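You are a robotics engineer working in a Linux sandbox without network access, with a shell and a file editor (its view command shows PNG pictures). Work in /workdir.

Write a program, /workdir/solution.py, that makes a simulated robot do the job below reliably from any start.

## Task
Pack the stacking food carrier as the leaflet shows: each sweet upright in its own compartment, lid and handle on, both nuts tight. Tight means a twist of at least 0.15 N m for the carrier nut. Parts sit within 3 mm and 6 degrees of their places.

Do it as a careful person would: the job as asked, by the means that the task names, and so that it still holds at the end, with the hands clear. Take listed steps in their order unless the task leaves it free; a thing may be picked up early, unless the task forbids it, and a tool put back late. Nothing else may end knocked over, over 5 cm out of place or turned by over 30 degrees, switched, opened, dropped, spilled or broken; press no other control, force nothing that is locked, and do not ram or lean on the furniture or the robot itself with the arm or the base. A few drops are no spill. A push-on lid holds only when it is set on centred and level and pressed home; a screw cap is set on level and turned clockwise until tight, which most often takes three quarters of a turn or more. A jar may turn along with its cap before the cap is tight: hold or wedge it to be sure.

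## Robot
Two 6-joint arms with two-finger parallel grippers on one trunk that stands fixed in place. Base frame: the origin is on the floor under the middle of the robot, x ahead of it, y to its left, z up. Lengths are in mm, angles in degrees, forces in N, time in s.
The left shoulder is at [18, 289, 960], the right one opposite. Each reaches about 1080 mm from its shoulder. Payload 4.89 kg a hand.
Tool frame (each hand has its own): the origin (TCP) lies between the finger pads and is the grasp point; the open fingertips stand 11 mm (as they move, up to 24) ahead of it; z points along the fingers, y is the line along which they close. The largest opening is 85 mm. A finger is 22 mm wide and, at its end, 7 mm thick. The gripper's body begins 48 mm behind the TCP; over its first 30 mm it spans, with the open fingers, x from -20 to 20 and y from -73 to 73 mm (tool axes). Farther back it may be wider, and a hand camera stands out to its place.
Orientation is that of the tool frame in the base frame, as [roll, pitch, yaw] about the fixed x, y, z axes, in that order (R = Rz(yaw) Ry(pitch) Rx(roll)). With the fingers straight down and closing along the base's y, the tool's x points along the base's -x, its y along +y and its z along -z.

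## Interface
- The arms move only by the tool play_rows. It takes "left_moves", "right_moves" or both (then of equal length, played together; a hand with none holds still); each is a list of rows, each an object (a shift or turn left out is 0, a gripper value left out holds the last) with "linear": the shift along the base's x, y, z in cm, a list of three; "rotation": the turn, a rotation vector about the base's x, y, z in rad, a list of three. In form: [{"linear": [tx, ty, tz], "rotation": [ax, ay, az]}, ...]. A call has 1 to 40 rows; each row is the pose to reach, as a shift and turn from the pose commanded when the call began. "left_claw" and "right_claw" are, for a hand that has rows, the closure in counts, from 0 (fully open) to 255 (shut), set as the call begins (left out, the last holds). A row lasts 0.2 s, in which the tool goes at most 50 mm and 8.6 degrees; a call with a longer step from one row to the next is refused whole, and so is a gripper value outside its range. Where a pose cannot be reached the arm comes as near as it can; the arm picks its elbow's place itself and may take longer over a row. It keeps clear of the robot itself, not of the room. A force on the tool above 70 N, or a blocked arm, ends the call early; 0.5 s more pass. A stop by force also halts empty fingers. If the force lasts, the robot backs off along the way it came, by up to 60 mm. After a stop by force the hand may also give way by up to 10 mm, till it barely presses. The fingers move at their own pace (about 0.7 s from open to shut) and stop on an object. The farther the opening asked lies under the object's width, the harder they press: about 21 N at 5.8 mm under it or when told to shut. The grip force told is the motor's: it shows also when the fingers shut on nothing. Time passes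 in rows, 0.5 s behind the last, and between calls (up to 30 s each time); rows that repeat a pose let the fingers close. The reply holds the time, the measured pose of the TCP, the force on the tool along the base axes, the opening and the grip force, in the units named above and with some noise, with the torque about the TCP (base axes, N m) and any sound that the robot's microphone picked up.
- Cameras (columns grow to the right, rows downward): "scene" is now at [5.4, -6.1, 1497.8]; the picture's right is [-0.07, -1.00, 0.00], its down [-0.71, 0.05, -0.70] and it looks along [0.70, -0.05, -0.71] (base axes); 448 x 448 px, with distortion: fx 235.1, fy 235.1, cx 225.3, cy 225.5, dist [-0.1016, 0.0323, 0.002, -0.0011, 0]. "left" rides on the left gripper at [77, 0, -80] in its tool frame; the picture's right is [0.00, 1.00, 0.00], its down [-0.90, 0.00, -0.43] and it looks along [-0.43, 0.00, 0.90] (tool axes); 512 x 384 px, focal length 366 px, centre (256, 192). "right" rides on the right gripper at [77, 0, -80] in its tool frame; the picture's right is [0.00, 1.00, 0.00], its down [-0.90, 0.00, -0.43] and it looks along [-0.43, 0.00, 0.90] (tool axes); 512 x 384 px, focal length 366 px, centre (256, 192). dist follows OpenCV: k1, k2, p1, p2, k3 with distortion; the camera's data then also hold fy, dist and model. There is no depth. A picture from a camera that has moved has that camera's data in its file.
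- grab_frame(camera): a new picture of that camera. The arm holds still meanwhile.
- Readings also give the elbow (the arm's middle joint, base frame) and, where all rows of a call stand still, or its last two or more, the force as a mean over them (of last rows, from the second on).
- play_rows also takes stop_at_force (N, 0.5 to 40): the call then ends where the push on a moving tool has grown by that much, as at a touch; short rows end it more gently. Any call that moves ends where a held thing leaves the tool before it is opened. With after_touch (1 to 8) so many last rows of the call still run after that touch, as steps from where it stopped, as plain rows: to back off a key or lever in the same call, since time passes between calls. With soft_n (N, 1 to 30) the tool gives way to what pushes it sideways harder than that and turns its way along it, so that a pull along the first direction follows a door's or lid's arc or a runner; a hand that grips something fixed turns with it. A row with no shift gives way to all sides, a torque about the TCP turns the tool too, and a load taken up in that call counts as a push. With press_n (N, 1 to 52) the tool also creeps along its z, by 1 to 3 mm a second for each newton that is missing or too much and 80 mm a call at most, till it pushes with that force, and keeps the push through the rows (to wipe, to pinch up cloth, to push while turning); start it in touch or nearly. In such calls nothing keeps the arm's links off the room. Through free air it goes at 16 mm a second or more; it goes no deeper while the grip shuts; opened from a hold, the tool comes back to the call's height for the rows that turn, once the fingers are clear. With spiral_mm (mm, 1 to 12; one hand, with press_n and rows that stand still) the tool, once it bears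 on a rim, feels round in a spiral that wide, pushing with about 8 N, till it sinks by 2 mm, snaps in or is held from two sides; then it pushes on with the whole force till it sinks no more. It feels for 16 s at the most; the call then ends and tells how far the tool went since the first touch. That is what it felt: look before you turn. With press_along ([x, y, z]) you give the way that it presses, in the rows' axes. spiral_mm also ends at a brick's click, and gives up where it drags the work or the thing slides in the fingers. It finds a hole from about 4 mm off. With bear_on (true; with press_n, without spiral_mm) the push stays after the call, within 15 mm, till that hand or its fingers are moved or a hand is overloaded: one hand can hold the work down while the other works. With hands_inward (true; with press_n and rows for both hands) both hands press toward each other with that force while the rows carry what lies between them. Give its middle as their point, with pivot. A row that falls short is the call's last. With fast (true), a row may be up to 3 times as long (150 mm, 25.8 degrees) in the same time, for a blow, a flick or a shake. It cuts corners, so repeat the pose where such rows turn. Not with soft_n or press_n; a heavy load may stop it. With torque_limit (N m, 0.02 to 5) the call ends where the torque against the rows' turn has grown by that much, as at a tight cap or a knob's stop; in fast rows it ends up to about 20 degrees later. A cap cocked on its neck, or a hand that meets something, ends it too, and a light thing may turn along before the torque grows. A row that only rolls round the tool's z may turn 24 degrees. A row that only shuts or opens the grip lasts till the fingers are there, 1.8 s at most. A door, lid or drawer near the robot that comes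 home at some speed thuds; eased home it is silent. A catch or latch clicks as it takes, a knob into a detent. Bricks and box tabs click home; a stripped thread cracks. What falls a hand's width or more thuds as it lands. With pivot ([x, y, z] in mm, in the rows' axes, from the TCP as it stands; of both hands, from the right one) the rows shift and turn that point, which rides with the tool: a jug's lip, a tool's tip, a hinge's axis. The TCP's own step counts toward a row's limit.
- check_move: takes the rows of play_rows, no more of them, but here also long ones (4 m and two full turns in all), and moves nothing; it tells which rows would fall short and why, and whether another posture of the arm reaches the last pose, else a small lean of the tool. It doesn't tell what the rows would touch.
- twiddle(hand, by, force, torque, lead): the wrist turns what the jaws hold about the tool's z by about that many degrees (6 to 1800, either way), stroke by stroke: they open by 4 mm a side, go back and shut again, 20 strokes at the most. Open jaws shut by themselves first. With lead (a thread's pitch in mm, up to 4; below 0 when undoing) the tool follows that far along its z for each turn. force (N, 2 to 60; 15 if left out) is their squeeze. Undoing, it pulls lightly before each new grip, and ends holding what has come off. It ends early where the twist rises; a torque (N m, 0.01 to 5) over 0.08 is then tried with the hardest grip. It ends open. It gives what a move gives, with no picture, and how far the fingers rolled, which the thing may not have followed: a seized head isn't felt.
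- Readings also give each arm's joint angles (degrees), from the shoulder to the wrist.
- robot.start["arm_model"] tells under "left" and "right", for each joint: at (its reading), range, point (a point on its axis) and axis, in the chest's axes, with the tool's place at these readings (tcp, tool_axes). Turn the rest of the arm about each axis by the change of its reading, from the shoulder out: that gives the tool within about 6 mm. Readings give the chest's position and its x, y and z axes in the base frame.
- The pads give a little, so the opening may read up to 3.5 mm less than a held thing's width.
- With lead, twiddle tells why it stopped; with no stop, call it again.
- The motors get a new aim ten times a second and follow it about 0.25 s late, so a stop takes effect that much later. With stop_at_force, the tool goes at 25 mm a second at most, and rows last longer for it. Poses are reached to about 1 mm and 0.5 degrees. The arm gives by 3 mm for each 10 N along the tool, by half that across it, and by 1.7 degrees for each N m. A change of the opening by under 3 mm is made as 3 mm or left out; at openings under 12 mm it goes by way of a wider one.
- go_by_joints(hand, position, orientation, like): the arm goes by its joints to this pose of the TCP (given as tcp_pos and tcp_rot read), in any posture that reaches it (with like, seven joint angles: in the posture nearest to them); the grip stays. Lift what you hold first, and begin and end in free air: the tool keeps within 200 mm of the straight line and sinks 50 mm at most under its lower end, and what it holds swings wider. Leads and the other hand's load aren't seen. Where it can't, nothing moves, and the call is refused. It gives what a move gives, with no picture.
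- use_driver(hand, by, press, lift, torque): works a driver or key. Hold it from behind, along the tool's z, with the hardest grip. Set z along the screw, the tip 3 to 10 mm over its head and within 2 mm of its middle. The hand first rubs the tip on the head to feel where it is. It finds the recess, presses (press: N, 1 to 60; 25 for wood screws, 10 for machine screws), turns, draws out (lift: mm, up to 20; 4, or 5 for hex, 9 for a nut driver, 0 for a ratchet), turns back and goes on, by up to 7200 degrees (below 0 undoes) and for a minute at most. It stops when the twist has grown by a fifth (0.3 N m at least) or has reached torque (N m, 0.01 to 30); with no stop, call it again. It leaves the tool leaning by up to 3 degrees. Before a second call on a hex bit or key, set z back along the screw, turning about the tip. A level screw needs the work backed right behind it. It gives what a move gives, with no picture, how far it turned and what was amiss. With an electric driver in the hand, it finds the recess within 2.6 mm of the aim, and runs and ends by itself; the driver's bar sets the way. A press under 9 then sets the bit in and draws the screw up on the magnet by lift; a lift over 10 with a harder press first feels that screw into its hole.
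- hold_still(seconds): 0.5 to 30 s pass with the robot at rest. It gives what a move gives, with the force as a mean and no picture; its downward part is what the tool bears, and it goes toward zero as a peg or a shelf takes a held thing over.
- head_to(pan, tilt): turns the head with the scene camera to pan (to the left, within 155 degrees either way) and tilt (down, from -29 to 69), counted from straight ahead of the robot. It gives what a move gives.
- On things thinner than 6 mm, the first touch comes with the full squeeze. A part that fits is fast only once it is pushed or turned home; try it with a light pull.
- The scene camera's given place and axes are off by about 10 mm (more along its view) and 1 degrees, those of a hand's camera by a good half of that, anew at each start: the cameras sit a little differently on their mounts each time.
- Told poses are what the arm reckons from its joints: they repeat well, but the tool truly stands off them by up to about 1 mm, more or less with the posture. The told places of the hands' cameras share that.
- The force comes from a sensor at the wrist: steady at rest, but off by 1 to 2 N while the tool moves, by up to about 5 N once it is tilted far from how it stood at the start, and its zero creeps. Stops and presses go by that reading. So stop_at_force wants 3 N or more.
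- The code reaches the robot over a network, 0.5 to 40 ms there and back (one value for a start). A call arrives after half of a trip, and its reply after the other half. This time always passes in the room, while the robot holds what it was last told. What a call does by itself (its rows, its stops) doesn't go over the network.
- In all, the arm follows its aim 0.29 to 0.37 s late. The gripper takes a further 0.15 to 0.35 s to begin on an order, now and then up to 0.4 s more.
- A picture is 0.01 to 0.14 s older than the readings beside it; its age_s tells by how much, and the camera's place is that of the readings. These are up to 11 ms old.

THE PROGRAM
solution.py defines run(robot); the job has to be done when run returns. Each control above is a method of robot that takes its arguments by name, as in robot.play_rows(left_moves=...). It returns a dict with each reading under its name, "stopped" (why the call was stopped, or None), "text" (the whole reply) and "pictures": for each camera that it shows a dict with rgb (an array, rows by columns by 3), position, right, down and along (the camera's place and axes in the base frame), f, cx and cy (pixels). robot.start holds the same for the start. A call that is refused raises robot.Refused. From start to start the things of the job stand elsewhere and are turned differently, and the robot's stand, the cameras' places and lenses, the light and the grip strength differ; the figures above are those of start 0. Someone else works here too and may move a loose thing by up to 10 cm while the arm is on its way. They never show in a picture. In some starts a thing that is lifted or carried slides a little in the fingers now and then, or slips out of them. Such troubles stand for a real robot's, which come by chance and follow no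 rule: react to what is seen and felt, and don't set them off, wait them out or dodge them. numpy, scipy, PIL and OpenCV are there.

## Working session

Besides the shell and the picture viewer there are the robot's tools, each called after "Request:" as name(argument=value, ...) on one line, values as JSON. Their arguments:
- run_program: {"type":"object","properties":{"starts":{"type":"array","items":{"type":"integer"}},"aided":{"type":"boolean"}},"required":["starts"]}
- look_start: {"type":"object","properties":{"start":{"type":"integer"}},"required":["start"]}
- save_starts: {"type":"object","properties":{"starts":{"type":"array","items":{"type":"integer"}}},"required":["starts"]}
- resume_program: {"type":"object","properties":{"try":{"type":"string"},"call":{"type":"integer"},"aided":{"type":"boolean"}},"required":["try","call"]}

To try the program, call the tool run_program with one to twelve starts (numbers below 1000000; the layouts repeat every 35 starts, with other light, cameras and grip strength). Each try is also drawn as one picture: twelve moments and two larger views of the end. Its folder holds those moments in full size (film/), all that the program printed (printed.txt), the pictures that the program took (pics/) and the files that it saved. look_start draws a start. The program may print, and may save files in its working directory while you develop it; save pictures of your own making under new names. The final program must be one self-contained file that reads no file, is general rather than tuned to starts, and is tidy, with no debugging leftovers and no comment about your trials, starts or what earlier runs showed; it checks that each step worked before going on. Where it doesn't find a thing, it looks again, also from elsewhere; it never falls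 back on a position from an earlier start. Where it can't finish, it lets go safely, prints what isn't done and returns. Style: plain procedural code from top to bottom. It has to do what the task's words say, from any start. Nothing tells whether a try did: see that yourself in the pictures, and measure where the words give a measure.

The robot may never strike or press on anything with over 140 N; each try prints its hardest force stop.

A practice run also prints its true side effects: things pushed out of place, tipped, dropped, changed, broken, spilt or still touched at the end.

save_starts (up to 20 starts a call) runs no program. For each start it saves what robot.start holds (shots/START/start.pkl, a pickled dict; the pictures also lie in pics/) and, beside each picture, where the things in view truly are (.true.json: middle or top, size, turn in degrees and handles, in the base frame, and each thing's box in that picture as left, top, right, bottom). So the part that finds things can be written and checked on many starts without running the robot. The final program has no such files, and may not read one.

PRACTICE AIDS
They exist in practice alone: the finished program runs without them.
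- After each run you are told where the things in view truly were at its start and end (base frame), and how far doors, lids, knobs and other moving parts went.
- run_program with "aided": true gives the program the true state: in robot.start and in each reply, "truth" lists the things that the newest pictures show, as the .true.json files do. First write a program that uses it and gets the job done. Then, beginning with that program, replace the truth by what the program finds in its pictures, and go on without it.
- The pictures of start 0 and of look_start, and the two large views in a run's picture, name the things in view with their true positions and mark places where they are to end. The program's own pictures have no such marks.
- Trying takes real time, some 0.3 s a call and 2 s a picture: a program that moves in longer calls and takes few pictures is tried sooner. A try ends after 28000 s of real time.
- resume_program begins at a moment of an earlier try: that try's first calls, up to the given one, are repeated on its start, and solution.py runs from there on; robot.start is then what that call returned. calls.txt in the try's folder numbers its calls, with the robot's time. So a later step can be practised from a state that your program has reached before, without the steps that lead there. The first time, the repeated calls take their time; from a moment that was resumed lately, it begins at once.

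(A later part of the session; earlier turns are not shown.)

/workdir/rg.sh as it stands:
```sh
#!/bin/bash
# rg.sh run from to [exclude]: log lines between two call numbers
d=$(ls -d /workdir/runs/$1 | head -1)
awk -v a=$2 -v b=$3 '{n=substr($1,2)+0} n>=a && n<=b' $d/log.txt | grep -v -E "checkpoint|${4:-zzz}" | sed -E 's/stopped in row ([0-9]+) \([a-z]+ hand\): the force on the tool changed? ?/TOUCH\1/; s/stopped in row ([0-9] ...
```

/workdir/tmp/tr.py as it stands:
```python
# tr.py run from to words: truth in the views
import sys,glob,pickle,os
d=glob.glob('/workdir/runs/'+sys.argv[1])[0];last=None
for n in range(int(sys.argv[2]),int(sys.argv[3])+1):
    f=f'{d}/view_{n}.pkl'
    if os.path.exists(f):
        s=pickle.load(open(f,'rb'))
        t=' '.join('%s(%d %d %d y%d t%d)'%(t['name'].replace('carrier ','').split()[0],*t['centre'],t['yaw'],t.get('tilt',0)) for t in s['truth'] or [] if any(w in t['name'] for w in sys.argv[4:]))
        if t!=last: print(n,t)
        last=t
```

Request:
run_program(starts=[43,44,45,47,48,50,51,56,61,66,70,73], aided=true)

```text
start 43: the program ran to its end; ended at 1292 s after 560 calls; force stops 0; side effects: none; picture: runs/028_start43/film.png
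truly, at the start (base frame, mm): carrier frame middle [814.0, 11.0, 803.0], turned -16.0 degrees; blue carrier tin middle [754.0, 261.0, 746.0], turned -53.0 degrees; yellow carrier tin middle [772.0, 392.0, 746.0], turned -53.0 degrees; white carrier tin middle [896.0, 241.0, 746.0], turned -53.0 degrees; carrier lid middle [915.0, 372.0, 738.0], turned -98.0 degrees; carrier handle middle [966.0, -261.0, 751.0], turned -90.0 degrees; green jelly mould middle [743.0, -197.0, 738.0], turned -90.0 degrees; green jelly mould middle [743.0, -263.0, 738.0], turned -90.0 degrees; green jelly mould middle [753.0, -361.0, 738.0], turned -15.0 degrees; green jelly mould middle [806.0, -395.0, 738.0], turned 6.0 degrees; pink jelly mould middle [811.0, -197.0, 738.0], turned -90.0 degrees; pink jelly mould middle [811.0, -263.0, 738.0], turned -90.0 degrees; pink jelly mould middle [732.0, -452.0, 734.0], turned 170.0 degrees; pink jelly mould middle [868.0, -460.0, 734.0], turned 36.0 degrees; layer cake middle [888.0, -211.0, 737.0], turned -90.0 degrees; layer cake middle [888.0, -303.0, 737.0], turned -90.0 degrees
truly, at the end (base frame, mm): carrier frame middle [780.0, 46.0, 803.0], turned -43.0 degrees; blue carrier tin middle [781.0, 46.0, 750.0], turned -43.0 degrees; yellow carrier tin middle [781.0, 47.0, 794.0], turned -44.0 degrees; white carrier tin middle [781.0, 46.0, 838.0], turned -43.0 degrees; carrier lid middle [782.0, 45.0, 868.0], turned -154.0 degrees; carrier handle middle [780.0, 46.0, 891.0], turned 137.0 degrees; carrier nut middle [729.0, 94.0, 877.0], turned 43.0 degrees; carrier nut middle [832.0, -3.0, 877.0], turned -27.0 degrees
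The carrier is packed and both nuts are tight.
sim 1292 real 1917 calls 560

start 44: the program ran to its end; ended at 1281 s after 561 calls; force stops 0; side effects: none; picture: runs/028_start44/film.png
truly, at the start (base frame, mm): carrier frame middle [769.0, 116.0, 803.0], turned 59.0 degrees; blue carrier tin middle [694.0, 362.0, 746.0], turned -52.0 degrees; yellow carrier tin middle [709.0, 493.0, 746.0], turned -52.0 degrees; white carrier tin middle [837.0, 345.0, 746.0], turned -52.0 degrees; carrier lid middle [852.0, 476.0, 738.0], turned -97.0 degrees; carrier handle middle [869.0, -158.0, 751.0], turned -92.0 degrees; green jelly mould middle [636.0, -93.0, 738.0], turned -91.0 degrees; green jelly mould middle [628.0, -170.0, 738.0], turned 38.0 degrees; green jelly mould middle [635.0, -225.0, 738.0], turned -91.0 degrees; green jelly mould middle [634.0, -291.0, 738.0], turned -91.0 degrees; pink jelly mould middle [704.0, -94.0, 738.0], turned -91.0 degrees; pink jelly mould middle [754.0, -351.0, 734.0], turned 93.0 degrees; pink jelly mould middle [703.0, -226.0, 738.0], turned -91.0 degrees; pink jelly mould middle [697.0, -363.0, 734.0], turned 60.0 degrees; layer cake middle [781.0, -109.0, 737.0], turned -91.0 degrees; layer cake middle [796.0, -229.0, 737.0], turned -95.0 degrees
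truly, at the end (base frame, mm): carrier frame middle [714.0, 64.0, 803.0], turned 59.0 degrees; blue carrier tin middle [713.0, 63.0, 750.0], turned 59.0 degrees; yellow carrier tin middle [714.0, 63.0, 794.0], turned -120.0 degrees; white carrier tin middle [714.0, 63.0, 838.0], turned 59.0 degrees; carrier lid middle [852.0, 476.0, 738.0], turned -97.0 degrees; carrier handle middle [869.0, -158.0, 751.0], turned -92.0 degrees; layer cake middle [697.0, 73.0, 833.0], turned -121.0 degrees; layer cake middle [753.0, -158.0, 739.0], turned -73.0 degrees; carrier nut middle [852.0, -363.0, 727.0], turned -127.0 degrees; carrier nut middle [794.0, -289.0, 731.0], turned -91.0 degrees
Trouble: the fingers missed the green jelly.
Trouble: the cake slipped.
Trouble: the cake slipped.
Trouble: the cake slipped.
Trouble: the cake isn't where it was.
Trouble: no hand can bring the cake.
Trouble: the fingers missed the cake.
Trouble: no hand can bring the cake.
Not done: cake, lid, handle, nut, nut, tightening the nuts.
sim 1282 real 1757 calls 561

start 45: the program ran to its end; ended at 1347 s after 614 calls; force stops 0; side effects: none; picture: runs/028_start45/film.png
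truly, at the start (base frame, mm): carrier frame middle [706.0, 110.0, 803.0], turned 172.0 degrees; blue carrier tin middle [694.0, 363.0, 746.0], turned -43.0 degrees; yellow carrier tin middle [690.0, 495.0, 746.0], turned -43.0 degrees; white carrier tin middle [837.0, 367.0, 746.0], turned -43.0 degrees; carrier lid middle [834.0, 499.0, 738.0], turned -88.0 degrees; carrier handle middle [866.0, -161.0, 751.0], turned -90.0 degrees; green jelly mould middle [643.0, -97.0, 738.0], turned -90.0 degrees; green jelly mould middle [618.0, -307.0, 738.0], turned -49.0 degrees; green jelly mould middle [643.0, -229.0, 738.0], turned -90.0 degrees; green jelly mould middle [855.0, -283.0, 738.0], turned 6.0 degrees; pink jelly mould middle [711.0, -97.0, 738.0], turned -90.0 degrees; pink jelly mould middle [711.0, -163.0, 738.0], turned -90.0 degrees; pink jelly mould middle [720.0, -273.0, 738.0], turned 178.0 degrees; pink jelly mould middle [715.0, -362.0, 734.0], turned 32.0 degrees; layer cake middle [788.0, -111.0, 737.0], turned -90.0 degrees; layer cake middle [783.0, -216.0, 737.0], turned -122.0 degrees
truly, at the end (base frame, mm): carrier frame middle [705.0, 114.0, 803.0], turned 165.0 degrees; blue carrier tin middle [705.0, 114.0, 750.0], turned -15.0 degrees; yellow carrier tin middle [705.0, 114.0, 794.0], turned -15.0 degrees; white carrier tin middle [705.0, 114.0, 838.0], turned -15.0 degrees; carrier lid middle [705.0, 113.0, 868.0], turned -117.0 degrees; carrier handle middle [705.0, 114.0, 891.0], turned 165.0 degrees; carrier nut middle [774.0, 95.0, 877.0], turned 179.0 degrees; carrier nut middle [637.0, 132.0, 877.0], turned 52.0 degrees; brown tin tray middle [764.0, 431.0, 726.0], turned -88.0 degrees
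The carrier is packed and both nuts are tight.
sim 1347 real 2024 calls 614

start 47: the program ran to its end; ended at 1317 s after 586 calls; force stops 0; side effects: none; picture: runs/028_start47/film.png
truly, at the start (base frame, mm): carrier frame middle [762.0, 48.0, 803.0], turned -125.0 degrees; blue carrier tin middle [719.0, 328.0, 746.0], turned -65.0 degrees; yellow carrier tin middle [764.0, 452.0, 746.0], turned -65.0 degrees; white carrier tin middle [854.0, 279.0, 746.0], turned -65.0 degrees; carrier lid middle [900.0, 403.0, 738.0], turned -110.0 degrees; carrier handle middle [916.0, -211.0, 751.0], turned -90.0 degrees; green jelly mould middle [693.0, -147.0, 738.0], turned -90.0 degrees; green jelly mould middle [804.0, -412.0, 734.0], turned 141.0 degrees; green jelly mould middle [909.0, -408.0, 734.0], turned 91.0 degrees; green jelly mould middle [684.0, -238.0, 738.0], turned -120.0 degrees; pink jelly mould middle [761.0, -147.0, 738.0], turned -90.0 degrees; pink jelly mould middle [735.0, -411.0, 734.0], turned -67.0 degrees; pink jelly mould middle [768.0, -268.0, 738.0], turned -75.0 degrees; pink jelly mould middle [733.0, -337.0, 738.0], turned 179.0 degrees; layer cake middle [838.0, -161.0, 737.0], turned -90.0 degrees; layer cake middle [838.0, -253.0, 737.0], turned -90.0 degrees
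truly, at the end (base frame, mm): carrier frame middle [746.0, 28.0, 803.0], turned -130.0 degrees; blue carrier tin middle [746.0, 28.0, 750.0], turned 50.0 degrees; yellow carrier tin middle [746.0, 28.0, 794.0], turned -130.0 degrees; white carrier tin middle [747.0, 28.0, 838.0], turned 50.0 degrees; carrier lid middle [747.0, 27.0, 868.0], turned -145.0 degrees; carrier handle middle [747.0, 28.0, 891.0], turned -130.0 degrees; carrier nut middle [700.0, -26.0, 877.0], turned 98.0 degrees
Trouble: the lid slipped.
The carrier is packed and both nuts are tight.
sim 1317 real 1962 calls 586

start 48: the program ran to its end; ended at 1291 s after 564 calls; force stops 0; side effects: none; picture: runs/028_start48/film.png
truly, at the start (base frame, mm): carrier frame middle [710.0, 40.0, 803.0], turned 128.0 degrees; blue carrier tin middle [658.0, 299.0, 746.0], turned -53.0 degrees; yellow carrier tin middle [677.0, 430.0, 746.0], turned -53.0 degrees; white carrier tin middle [801.0, 279.0, 746.0], turned -53.0 degrees; carrier lid middle [819.0, 410.0, 738.0], turned -98.0 degrees; carrier handle middle [866.0, -211.0, 751.0], turned -90.0 degrees; green jelly mould middle [643.0, -147.0, 738.0], turned -90.0 degrees; green jelly mould middle [684.0, -220.0, 738.0], turned 66.0 degrees; green jelly mould middle [621.0, -244.0, 738.0], turned 116.0 degrees; green jelly mould middle [643.0, -345.0, 738.0], turned -90.0 degrees; pink jelly mould middle [711.0, -147.0, 738.0], turned -90.0 degrees; pink jelly mould middle [739.0, -218.0, 738.0], turned -7.0 degrees; pink jelly mould middle [727.0, -292.0, 738.0], turned -36.0 degrees; pink jelly mould middle [824.0, -405.0, 734.0], turned -136.0 degrees; layer cake middle [788.0, -161.0, 737.0], turned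 -90.0 degrees; layer cake middle [788.0, -253.0, 737.0], turned -90.0 degrees
truly, at the end (base frame, mm): carrier frame middle [716.0, 45.0, 803.0], turned 121.0 degrees; blue carrier tin middle [716.0, 44.0, 750.0], turned -60.0 degrees; yellow carrier tin middle [716.0, 45.0, 794.0], turned -60.0 degrees; white carrier tin middle [715.0, 45.0, 838.0], turned -59.0 degrees; carrier lid middle [715.0, 44.0, 868.0], turned -140.0 degrees; carrier handle middle [716.0, 45.0, 891.0], turned 121.0 degrees; carrier nut middle [752.0, -16.0, 877.0], turned -35.0 degrees; carrier nut middle [680.0, 106.0, 877.0], turned -175.0 degrees; brown tin tray middle [739.0, 354.0, 726.0], turned -98.0 degrees
The carrier is packed and both nuts are tight.
sim 1291 real 1907 calls 564

start 50: the program ran to its end; ended at 1255 s after 551 calls; force stops 0; side effects: none; picture: runs/028_start50/film.png
truly, at the start (base frame, mm): carrier frame middle [662.0, 48.0, 803.0], turned 61.0 degrees; blue carrier tin middle [676.0, 314.0, 746.0], turned -43.0 degrees; yellow carrier tin middle [672.0, 446.0, 746.0], turned -43.0 degrees; white carrier tin middle [820.0, 319.0, 746.0], turned -43.0 degrees; carrier lid middle [816.0, 451.0, 738.0], turned -88.0 degrees; carrier handle middle [866.0, -201.0, 751.0], turned -91.0 degrees; green jelly mould middle [644.0, -133.0, 738.0], turned -91.0 degrees; green jelly mould middle [618.0, -200.0, 738.0], turned -89.0 degrees; green jelly mould middle [705.0, -270.0, 738.0], turned -107.0 degrees; green jelly mould middle [625.0, -411.0, 734.0], turned -169.0 degrees; pink jelly mould middle [712.0, -134.0, 738.0], turned -91.0 degrees; pink jelly mould middle [711.0, -200.0, 738.0], turned -91.0 degrees; pink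 jelly mould middle [733.0, -408.0, 734.0], turned 135.0 degrees; pink jelly mould middle [615.0, -325.0, 738.0], turned 85.0 degrees; layer cake middle [789.0, -150.0, 737.0], turned -91.0 degrees; layer cake middle [808.0, -229.0, 737.0], turned -136.0 degrees
truly, at the end (base frame, mm): carrier frame middle [662.0, 51.0, 803.0], turned 60.0 degrees; blue carrier tin middle [663.0, 51.0, 750.0], turned 61.0 degrees; yellow carrier tin middle [662.0, 50.0, 794.0], turned -120.0 degrees; white carrier tin middle [663.0, 51.0, 838.0], turned 60.0 degrees; carrier lid middle [663.0, 50.0, 868.0], turned -116.0 degrees; carrier handle middle [662.0, 51.0, 891.0], turned -119.0 degrees; carrier nut middle [627.0, -11.0, 876.0], turned 50.0 degrees; carrier nut middle [698.0, 112.0, 877.0], turned -146.0 degrees; brown tin tray middle [746.0, 383.0, 726.0], turned -88.0 degrees
The carrier is packed and both nuts are tight.
sim 1255 real 1757 calls 551

start 51: the program ran to its end; ended at 1242 s after 549 calls; force stops 0; side effects: none; picture: runs/028_start51/film.png
truly, at the start (base frame, mm): carrier frame middle [736.0, 20.0, 803.0], turned -58.0 degrees; blue carrier tin middle [711.0, 253.0, 746.0], turned -52.0 degrees; yellow carrier tin middle [727.0, 384.0, 746.0], turned -52.0 degrees; white carrier tin middle [854.0, 236.0, 746.0], turned -52.0 degrees; carrier lid middle [870.0, 367.0, 738.0], turned -97.0 degrees; carrier handle middle [866.0, -211.0, 751.0], turned -90.0 degrees; green jelly mould middle [643.0, -147.0, 738.0], turned -90.0 degrees; green jelly mould middle [643.0, -213.0, 738.0], turned -90.0 degrees; green jelly mould middle [625.0, -343.0, 738.0], turned 171.0 degrees; green jelly mould middle [682.0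, -437.0, 734.0], turned 42.0 degrees; pink jelly mould middle [711.0, -147.0, 738.0], turned -90.0 degrees; pink jelly mould middle [711.0, -213.0, 738.0], turned -90.0 degrees; pink jelly mould middle [750.0, -412.0, 734.0], turned 64.0 degrees; pink jelly mould middle [692.0, -337.0, 738.0], turned 96.0 degrees; layer cake middle [788.0, -161.0, 737.0], turned -90.0 degrees; layer cake middle [853.0, -338.0, 737.0], turned -87.0 degrees
truly, at the end (base frame, mm): carrier frame middle [736.0, 21.0, 803.0], turned -59.0 degrees; blue carrier tin middle [736.0, 21.0, 750.0], turned -59.0 degrees; yellow carrier tin middle [736.0, 20.0, 794.0], turned -59.0 degrees; white carrier tin middle [736.0, 21.0, 838.0], turned -59.0 degrees; carrier lid middle [737.0, 21.0, 868.0], turned -138.0 degrees; carrier handle middle [736.0, 22.0, 891.0], turned 122.0 degrees; carrier nut middle [773.0, -40.0, 877.0], turned 45.0 degrees; carrier nut middle [700.0, 82.0, 876.0], turned -177.0 degrees
The carrier is packed and both nuts are tight.
sim 1242 real 1777 calls 549

start 56: the program ran to its end; ended at 1317 s after 583 calls; force stops 0; side effects: none; picture: runs/028_start56/film.png
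truly, at the start (base frame, mm): carrier frame middle [708.0, 53.0, 803.0], turned 179.0 degrees; blue carrier tin middle [671.0, 288.0, 746.0], turned -63.0 degrees; yellow carrier tin middle [712.0, 413.0, 746.0], turned -63.0 degrees; white carrier tin middle [807.0, 243.0, 746.0], turned -63.0 degrees; carrier lid middle [849.0, 368.0, 738.0], turned -108.0 degrees; carrier handle middle [866.0, -211.0, 751.0], turned -90.0 degrees; green jelly mould middle [643.0, -147.0, 738.0], turned -90.0 degrees; green jelly mould middle [824.0, -280.0, 738.0], turned 95.0 degrees; green jelly mould middle [643.0, -279.0, 738.0], turned -90.0 degrees; green jelly mould middle [623.0, -225.0, 738.0], turned 170.0 degrees; pink jelly mould middle [711.0, -147.0, 738.0], turned -90.0 degrees; pink jelly mould middle [630.0, -349.0, 738.0], turned 18.0 degrees; pink jelly mould middle [888.0, -417.0, 734.0], turned -168.0 degrees; pink jelly mould middle [736.0, -405.0, 734.0], turned -122.0 degrees; layer cake middle [788.0, -161.0, 737.0], turned -90.0 degrees; layer cake middle [731.0, -329.0, 737.0], turned 172.0 degrees
truly, at the end (base frame, mm): carrier frame middle [707.0, 50.0, 803.0], turned 176.0 degrees; blue carrier tin middle [707.0, 50.0, 750.0], turned -3.0 degrees; yellow carrier tin middle [708.0, 50.0, 794.0], turned 176.0 degrees; white carrier tin middle [708.0, 50.0, 838.0], turned -4.0 degrees; carrier lid middle [708.0, 50.0, 868.0], turned -140.0 degrees; carrier handle middle [706.0, 50.0, 891.0], turned 176.0 degrees; carrier nut middle [636.0, 54.0, 877.0], turned -84.0 degrees
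Trouble: the fingers missed the green jelly.
The carrier is packed and both nuts are tight.
sim 1317 real 1938 calls 583

start 61: the program ran to its end; ended at 1321 s after 584 calls; force stops 0; side effects: none; picture: runs/028_start61/film.png
truly, at the start (base frame, mm): carrier frame middle [796.0, -38.0, 803.0], turned -20.0 degrees; blue carrier tin middle [712.0, 227.0, 746.0], turned -45.0 degrees; yellow carrier tin middle [712.0, 359.0, 746.0], turned -45.0 degrees; white carrier tin middle [856.0, 227.0, 746.0], turned -45.0 degrees; carrier lid middle [856.0, 359.0, 738.0], turned -90.0 degrees; carrier handle middle [848.0, -289.0, 751.0], turned 90.0 degrees; green jelly mould middle [637.0, -190.0, 738.0], turned -89.0 degrees; green jelly mould middle [662.0, -462.0, 734.0], turned 126.0 degrees; green jelly mould middle [616.0, -261.0, 738.0], turned 1.0 degrees; green jelly mould middle [668.0, -384.0, 738.0], turned 96.0 degrees; pink jelly mould middle [705.0, -189.0, 738.0], turned -89.0 degrees; pink jelly mould middle [706.0, -255.0, 738.0], turned -89.0 degrees; pink jelly mould middle [694.0, -308.0, 738.0], turned -101.0 degrees; pink jelly mould middle [772.0, -458.0, 734.0], turned -139.0 degrees; layer cake middle [782.0, -201.0, 737.0], turned -89.0 degrees; layer cake middle [773.0, -298.0, 737.0], turned 136.0 degrees
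truly, at the end (base frame, mm): carrier frame middle [754.0, -6.0, 803.0], turned -21.0 degrees; blue carrier tin middle [754.0, -6.0, 750.0], turned -21.0 degrees; yellow carrier tin middle [755.0, -5.0, 794.0], turned -21.0 degrees; white carrier tin middle [754.0, -5.0, 838.0], turned -21.0 degrees; carrier lid middle [754.0, -6.0, 868.0], turned -107.0 degrees; carrier handle middle [754.0, -6.0, 891.0], turned 160.0 degrees; carrier nut middle [820.0, -31.0, 877.0], turned 17.0 degrees; carrier nut middle [688.0, 20.0, 877.0], turned 6.0 degrees
Trouble: the fingers missed the lid.
The carrier is packed and both nuts are tight.
sim 1321 real 1861 calls 584

start 66: the program ran to its end; ended at 1276 s after 556 calls; force stops 0; side effects: none; picture: runs/028_start66/film.png
truly, at the start (base frame, mm): carrier frame middle [825.0, -92.0, 803.0], turned -17.0 degrees; blue carrier tin middle [675.0, 165.0, 746.0], turned -48.0 degrees; yellow carrier tin middle [681.0, 297.0, 746.0], turned -48.0 degrees; white carrier tin middle [819.0, 158.0, 746.0], turned -48.0 degrees; carrier lid middle [825.0, 290.0, 738.0], turned -93.0 degrees; carrier handle middle [881.0, -324.0, 751.0], turned 92.0 degrees; green jelly mould middle [643.0, -247.0, 738.0], turned -90.0 degrees; green jelly mould middle [651.0, -461.0, 738.0], turned 51.0 degrees; green jelly mould middle [643.0, -379.0, 738.0], turned -90.0 degrees; green jelly mould middle [699.0, -368.0, 738.0], turned -115.0 degrees; pink jelly mould middle [711.0, -247.0, 738.0], turned -90.0 degrees; pink jelly mould middle [711.0, -313.0, 738.0], turned -90.0 degrees; pink jelly mould middle [761.0, -331.0, 738.0], turned 85.0 degrees; pink jelly mould middle [711.0, -445.0, 738.0],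 turned -90.0 degrees; layer cake middle [788.0, -261.0, 737.0], turned -90.0 degrees; layer cake middle [781.0, -389.0, 737.0], turned 180.0 degrees
truly, at the end (base frame, mm): carrier frame middle [745.0, -15.0, 803.0], turned -22.0 degrees; blue carrier tin middle [746.0, -15.0, 750.0], turned -21.0 degrees; yellow carrier tin middle [746.0, -15.0, 794.0], turned -21.0 degrees; white carrier tin middle [746.0, -16.0, 838.0], turned -21.0 degrees; carrier lid middle [747.0, -16.0, 868.0], turned -112.0 degrees; carrier handle middle [745.0, -15.0, 891.0], turned 158.0 degrees; carrier nut middle [679.0, 11.0, 877.0], turned -172.0 degrees; brown sweets tray middle [748.0, -346.0, 726.0], turned -90.0 degrees
The carrier is packed and both nuts are tight.
sim 1276 real 1847 calls 556

start 70: the program ran to its end; ended at 1316 s after 579 calls; force stops 0; side effects: none; picture: runs/028_start70/film.png
truly, at the start (base frame, mm): carrier frame middle [865.0, -50.0, 803.0], turned -179.0 degrees; blue carrier tin middle [747.0, 167.0, 746.0], turned -48.0 degrees; yellow carrier tin middle [754.0, 299.0, 746.0], turned -48.0 degrees; white carrier tin middle [890.0, 159.0, 746.0], turned -48.0 degrees; carrier lid middle [898.0, 291.0, 738.0], turned -93.0 degrees; carrier handle middle [916.0, -311.0, 751.0], turned -90.0 degrees; green jelly mould middle [693.0, -247.0, 738.0], turned -90.0 degrees; green jelly mould middle [693.0, -313.0, 738.0], turned -90.0 degrees; green jelly mould middle [693.0, -379.0, 738.0], turned -90.0 degrees; green jelly mould middle [693.0, -445.0, 738.0], turned -90.0 degrees; pink jelly mould middle [761.0, -247.0, 738.0], turned -90.0 degrees; pink jelly mould middle [774.0, -309.0, 738.0], turned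 83.0 degrees; pink jelly mould middle [761.0, -379.0, 738.0], turned -90.0 degrees; pink jelly mould middle [861.0, -507.0, 734.0], turned 95.0 degrees; layer cake middle [838.0, -261.0, 737.0], turned -90.0 degrees; layer cake middle [833.0, -374.0, 737.0], turned 37.0 degrees
truly, at the end (base frame, mm): carrier frame middle [762.0, -9.0, 803.0], turned -179.0 degrees; blue carrier tin middle [762.0, -9.0, 750.0], turned 1.0 degrees; yellow carrier tin middle [762.0, -10.0, 794.0], turned 1.0 degrees; white carrier tin middle [762.0, -10.0, 838.0], turned 1.0 degrees; carrier lid middle [762.0, -11.0, 868.0], turned -120.0 degrees; carrier handle middle [762.0, -10.0, 891.0], turned 1.0 degrees; carrier nut middle [691.0, -11.0, 877.0], turned -50.0 degrees
Trouble: the cake slipped.
The carrier is packed and both nuts are tight.
sim 1316 real 1885 calls 579

start 73: the program ran to its end; ended at 1307 s after 557 calls; force stops 0; side effects: none; picture: runs/028_start73/film.png
truly, at the start (base frame, mm): carrier frame middle [909.0, 86.0, 803.0], turned -90.0 degrees; blue carrier tin middle [743.0, 312.0, 746.0], turned -46.0 degrees; yellow carrier tin middle [745.0, 444.0, 746.0], turned -46.0 degrees; white carrier tin middle [887.0, 309.0, 746.0], turned -46.0 degrees; carrier lid middle [889.0, 441.0, 738.0], turned -91.0 degrees; carrier handle middle [916.0, -211.0, 751.0], turned -90.0 degrees; green jelly mould middle [693.0, -147.0, 738.0], turned -90.0 degrees; green jelly mould middle [693.0, -213.0, 738.0], turned -90.0 degrees; green jelly mould middle [693.0, -279.0, 738.0], turned -90.0 degrees; green jelly mould middle [687.0, -352.0, 738.0], turned -128.0 degrees; pink jelly mould middle [761.0, -147.0, 738.0],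 turned -90.0 degrees; pink jelly mould middle [752.0, -224.0, 738.0], turned 115.0 degrees; pink jelly mould middle [804.0, -409.0, 734.0], turned -164.0 degrees; pink jelly mould middle [770.0, -292.0, 738.0], turned 117.0 degrees; layer cake middle [838.0, -161.0, 737.0], turned -90.0 degrees; layer cake middle [844.0, -259.0, 737.0], turned -41.0 degrees
truly, at the end (base frame, mm): carrier frame middle [768.0, 25.0, 803.0], turned -84.0 degrees; blue carrier tin middle [768.0, 24.0, 750.0], turned 96.0 degrees; yellow carrier tin middle [769.0, 24.0, 794.0], turned -84.0 degrees; white carrier tin middle [768.0, 25.0, 838.0], turned -84.0 degrees; carrier lid middle [767.0, 26.0, 868.0], turned -113.0 degrees; carrier handle middle [768.0, 24.0, 891.0], turned -85.0 degrees; carrier nut middle [775.0, -46.0, 877.0], turned -87.0 degrees; carrier nut middle [761.0, 95.0, 877.0], turned 99.0 degrees
The carrier is packed and both nuts are tight.
sim 1307 real 1839 calls 557
```

```bash
cd /workdir; for d in runs/028*; do grep -h PROBE $d/log.txt | sed -E "s/^\[[0-9 ]*\] PROBE/$(basename $d | cut -c10-)/; s/\.0([,)])/\1/g; s/ +/ /g"; done; ./rg.sh 028_start44 318 561 "seated|carrier|survey" | cut -c1-130 | head -50;  python tmp/tr.py 028_start44 318 561 cake | sed 's/layer(697 73 833[^)]*)//' | cut -c1-100
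```

```text
43 15 (44, -43, 877) (43, -43, 877) [0.03 0.21] zero 0.01
43 16 (-27, -43, 877) (-27, -43, 877) [0.05 0.2 ] zero 0.03
45 15 None None [-0.05 0.03 0.12 0.1 0.1 0.1 0.05 0.06 0.03 0.08 0.1 0.11 0.13 0.14 0.15] zero -0.03
45 16 None None [-0.04 0.12 0.16] zero -0.04
47 15 None None [0.02 0.17] zero 0.00
47 16 None None [0.03 0.19] zero -0.01
48 15 None None [0.01 0.19] zero 0.01
48 16 None None [0.01 0.23] zero 0.01
50 15 None None [0.01 0.18] zero 0.02
50 16 None None [0.02 0.1 0.09 0.12 0.09 0.15 0.16] zero 0.02
51 15 None None [0.01 0.11 0.12 0.11 0.16] zero 0.02
51 16 None None [-0.01 0.17] zero 0.00
56 15 None None [-0.04 0.14 0.23] zero 0.01
56 16 None None [-0.04 -0.02 0.11 0.13 0.14 0.16] zero 0.00
61 15 None None [0.02 0.19] zero 0.02
61 16 None None [0.02 0.21] zero 0.03
66 15 None None [0.03 0.19] zero 0.01
66 16 None None [0.03 0.18] zero 0.01
70 15 None None [0. 0.16] zero 0.00
70 16 None None [-0.02 0.1 0.17] zero 0.01
73 15 None None [0.02 0.2 ] zero 0.03
73 16 None None [0.02 0.19] zero 0.01
[320 765] take left white tin (835.8 344.8 724 y128.4) (836.4 344.7 724.3 y128.4) 0.94
[324 771] grip 4 25.9 (784.2 327.1 772 y-71.5 t0.1)
[326 776] in hand [-0.08 0.2 0.01] [-0.03 0.04 0.4 ] 0.71 [-0.12 0. 0.8 ] [0.23 0.65 0.81] 0.78
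[327 779] over [0. 0. 0.] [-0.41 0.24 -0.33] [-0.11 0.24 0.02]
[328 780] entry None [0.11 0.34 31.5 ] [0. 0.2 -0.5]
[329 782] down None [-0.1 0.3 6. ] [-0.1 -0.2 -0.5]
[330 785] seat TOUCH12[-0.1 -0.3 -1.1] [-0.2 0.4 1.1]
[336 796] plan cake right 4.78 (782.8 -108.6 751 y-0.6) 0.00
[343 817] take right cake (779.8 -108.5 724 y89.4) (780.6 -109.3 724 y89.3) 0.92
[346 822] grip 55.2 1 (783.5 -109.3 751.1 y-0.8 t0.1)
[348 825] in hand [0.22 0. 0.09] [-0.1 0.35 -0. ] 0.89 [-0.01 0. 0.3 ] [-0.13 0.18 -0.04] 0.89
[350 831] down None [0.18 -0.38 5.21] [0.1 -0.2 0.4]
[351 833] seat None [0.18 -0.28 -0.29] [0. 0.1 1. ]
[357 843] aside cake crosswise 0.40 7.75 (794.5 -229.6 757 y85.7) (709.9 -183.5 724 y85.7)
[359 847] take right cake (794.5 -229.6 724 y85.7) (794.4 -228.6 723.9 y85.4) 0.89
[362 852] grip 28.8 1.9 (794.5 -228.7 757.6 y85.6 t0.3)
[364 855] in hand [-0.12 -0.01 -0.02] [0.04 0.11 -0.02] 0.22 [0.52 0.19 9.1 ] [0.34 -1.4 -0.04] 0.40
[364 855] TROUBLE the cake slipped
[391 909] aside cake crosswise 0.40 7.69 (794.7 -229.2 757 y85.6) (709.9 -183.5 724 y85.6)
[393 925] take right cake (794.7 -229.2 724 y85.6) (794 -227.9 723.9 y85.3) 0.89
[396 931] grip 27.9 2.8 (794.1 -227.8 757.2 y85.2 t0.1)
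[398 933] in hand [-0.16 -0. -0.03] [0. 0.16 -0. ] 0.21 [0.6 0.16 11.97] [0.07 -1.92 0.16] 0.35
[398 933] TROUBLE the cake slipped
[425 986] aside cake crosswise 0.39 7.49 (794.5 -229 757 y85) (709.8 -184.9 724 y85)
[427 998] take right cake (794.5 -229 724 y85) (794.1 -228.1 723.9 y85) 0.89
[430 1003] grip 28.8 2.3 (794 -228.1 757.2 y85.1 t0.2)
[432 1006] in hand [0.11 0. 0.02] [0.06 -0.11 -0.03] 0.20 [0.6 0.12 9.52] [0.18 -1.61 0.04] 0.40
[432 1006] TROUBLE the cake slipped
[459 1057] aside cake crosswise 0.39 8.11 (794.2 -229.9 757 y85.1) (710.1 -183.6 724 y85.1)
[461 1069] take right cake (794.2 -229.9 724 y85.1) (793.8 -228.8 723.9 y84.8) 0.90
[466 1075] STOP stopped in row 1 (right hand): the held thing left the tool;
[467 1077] grip 28.3 0.6 (794.2 -229.2 756.9 y85 t0.1)
[469 1080] in hand [-0. -0. -0.] [0. 0. -0.] -0.05 [0.9 0.49 6.93] [0.34 -7.49 0.79] 0.49
[471 1082] SOUND ['heard: thud']
[471 1089] down None [-0.05 0.12 5.87] [-0.2 -0.9 1.2]
[472 1091] seat None [0.25 0.02 -0.63] [0.3 -0.6 1.2]
[474 1094] plan cake right 3.67 (704.6 -183.1 751 y-4.9 t10) 0.00
[480 1106] TROUBLE the cake isn't where it was
[502 1146] aside cake crosswise 999.22 1002.64 (1037.7 -123.5 753 y101.7) (710.2 -183.6 724 y101.7)
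[502 1146] plan cake right 1002.64 (1043.1 -122.4 747 y-168.3 t10) -180.00
[502 1146] TROUBLE no hand can bring the cake
[524 1193] plan cake right 3.65 (740.2 -163.9 751 y17.4 t10) 0.00
[530 1216] take right cake (745.4 -162.2 724 y107.4) (731.6 -166.1 724 y107.5) 0.60
[534 1224] grip 54.8 0.1 (726.2 -167.9 751 y17.7 t10.2)
[534 1224] TROUBLE the fingers missed the cake
[556 1264] aside cake crosswise 999.22 1002.64 (1037.3 -115.2 753 y100.2) (709.6 -183.5 724 y100.2)
[556 1264] plan cake right 1002.64 (1042.8 -114.2 747 y-169.8 t10) -180.00
[556 1264] TROUBLE no hand can bring the cake
318 layer(781 -109 737 y-91 t0) layer(796 -229 737 y-95 t0)
348 layer(722 59 908 y-121 t0) layer(796 -229 737 y-95 t0)
355  layer(796 -229 737 y-95 t0)
364  layer(712 -154 908 y-94 t0)
376  layer(795 -229 737 y-95 t0)
398  layer(713 -154 908 y-94 t0)
410  layer(795 -229 737 y-95 t0)
432  layer(713 -156 908 y-95 t0)
444  layer(795 -229 737 y-95 t0)
469  layer(713 -154 904 y-95 t1)
476  layer(752 -160 739 y-73 t90)
541  layer(753 -158 739 y-73 t90)
```

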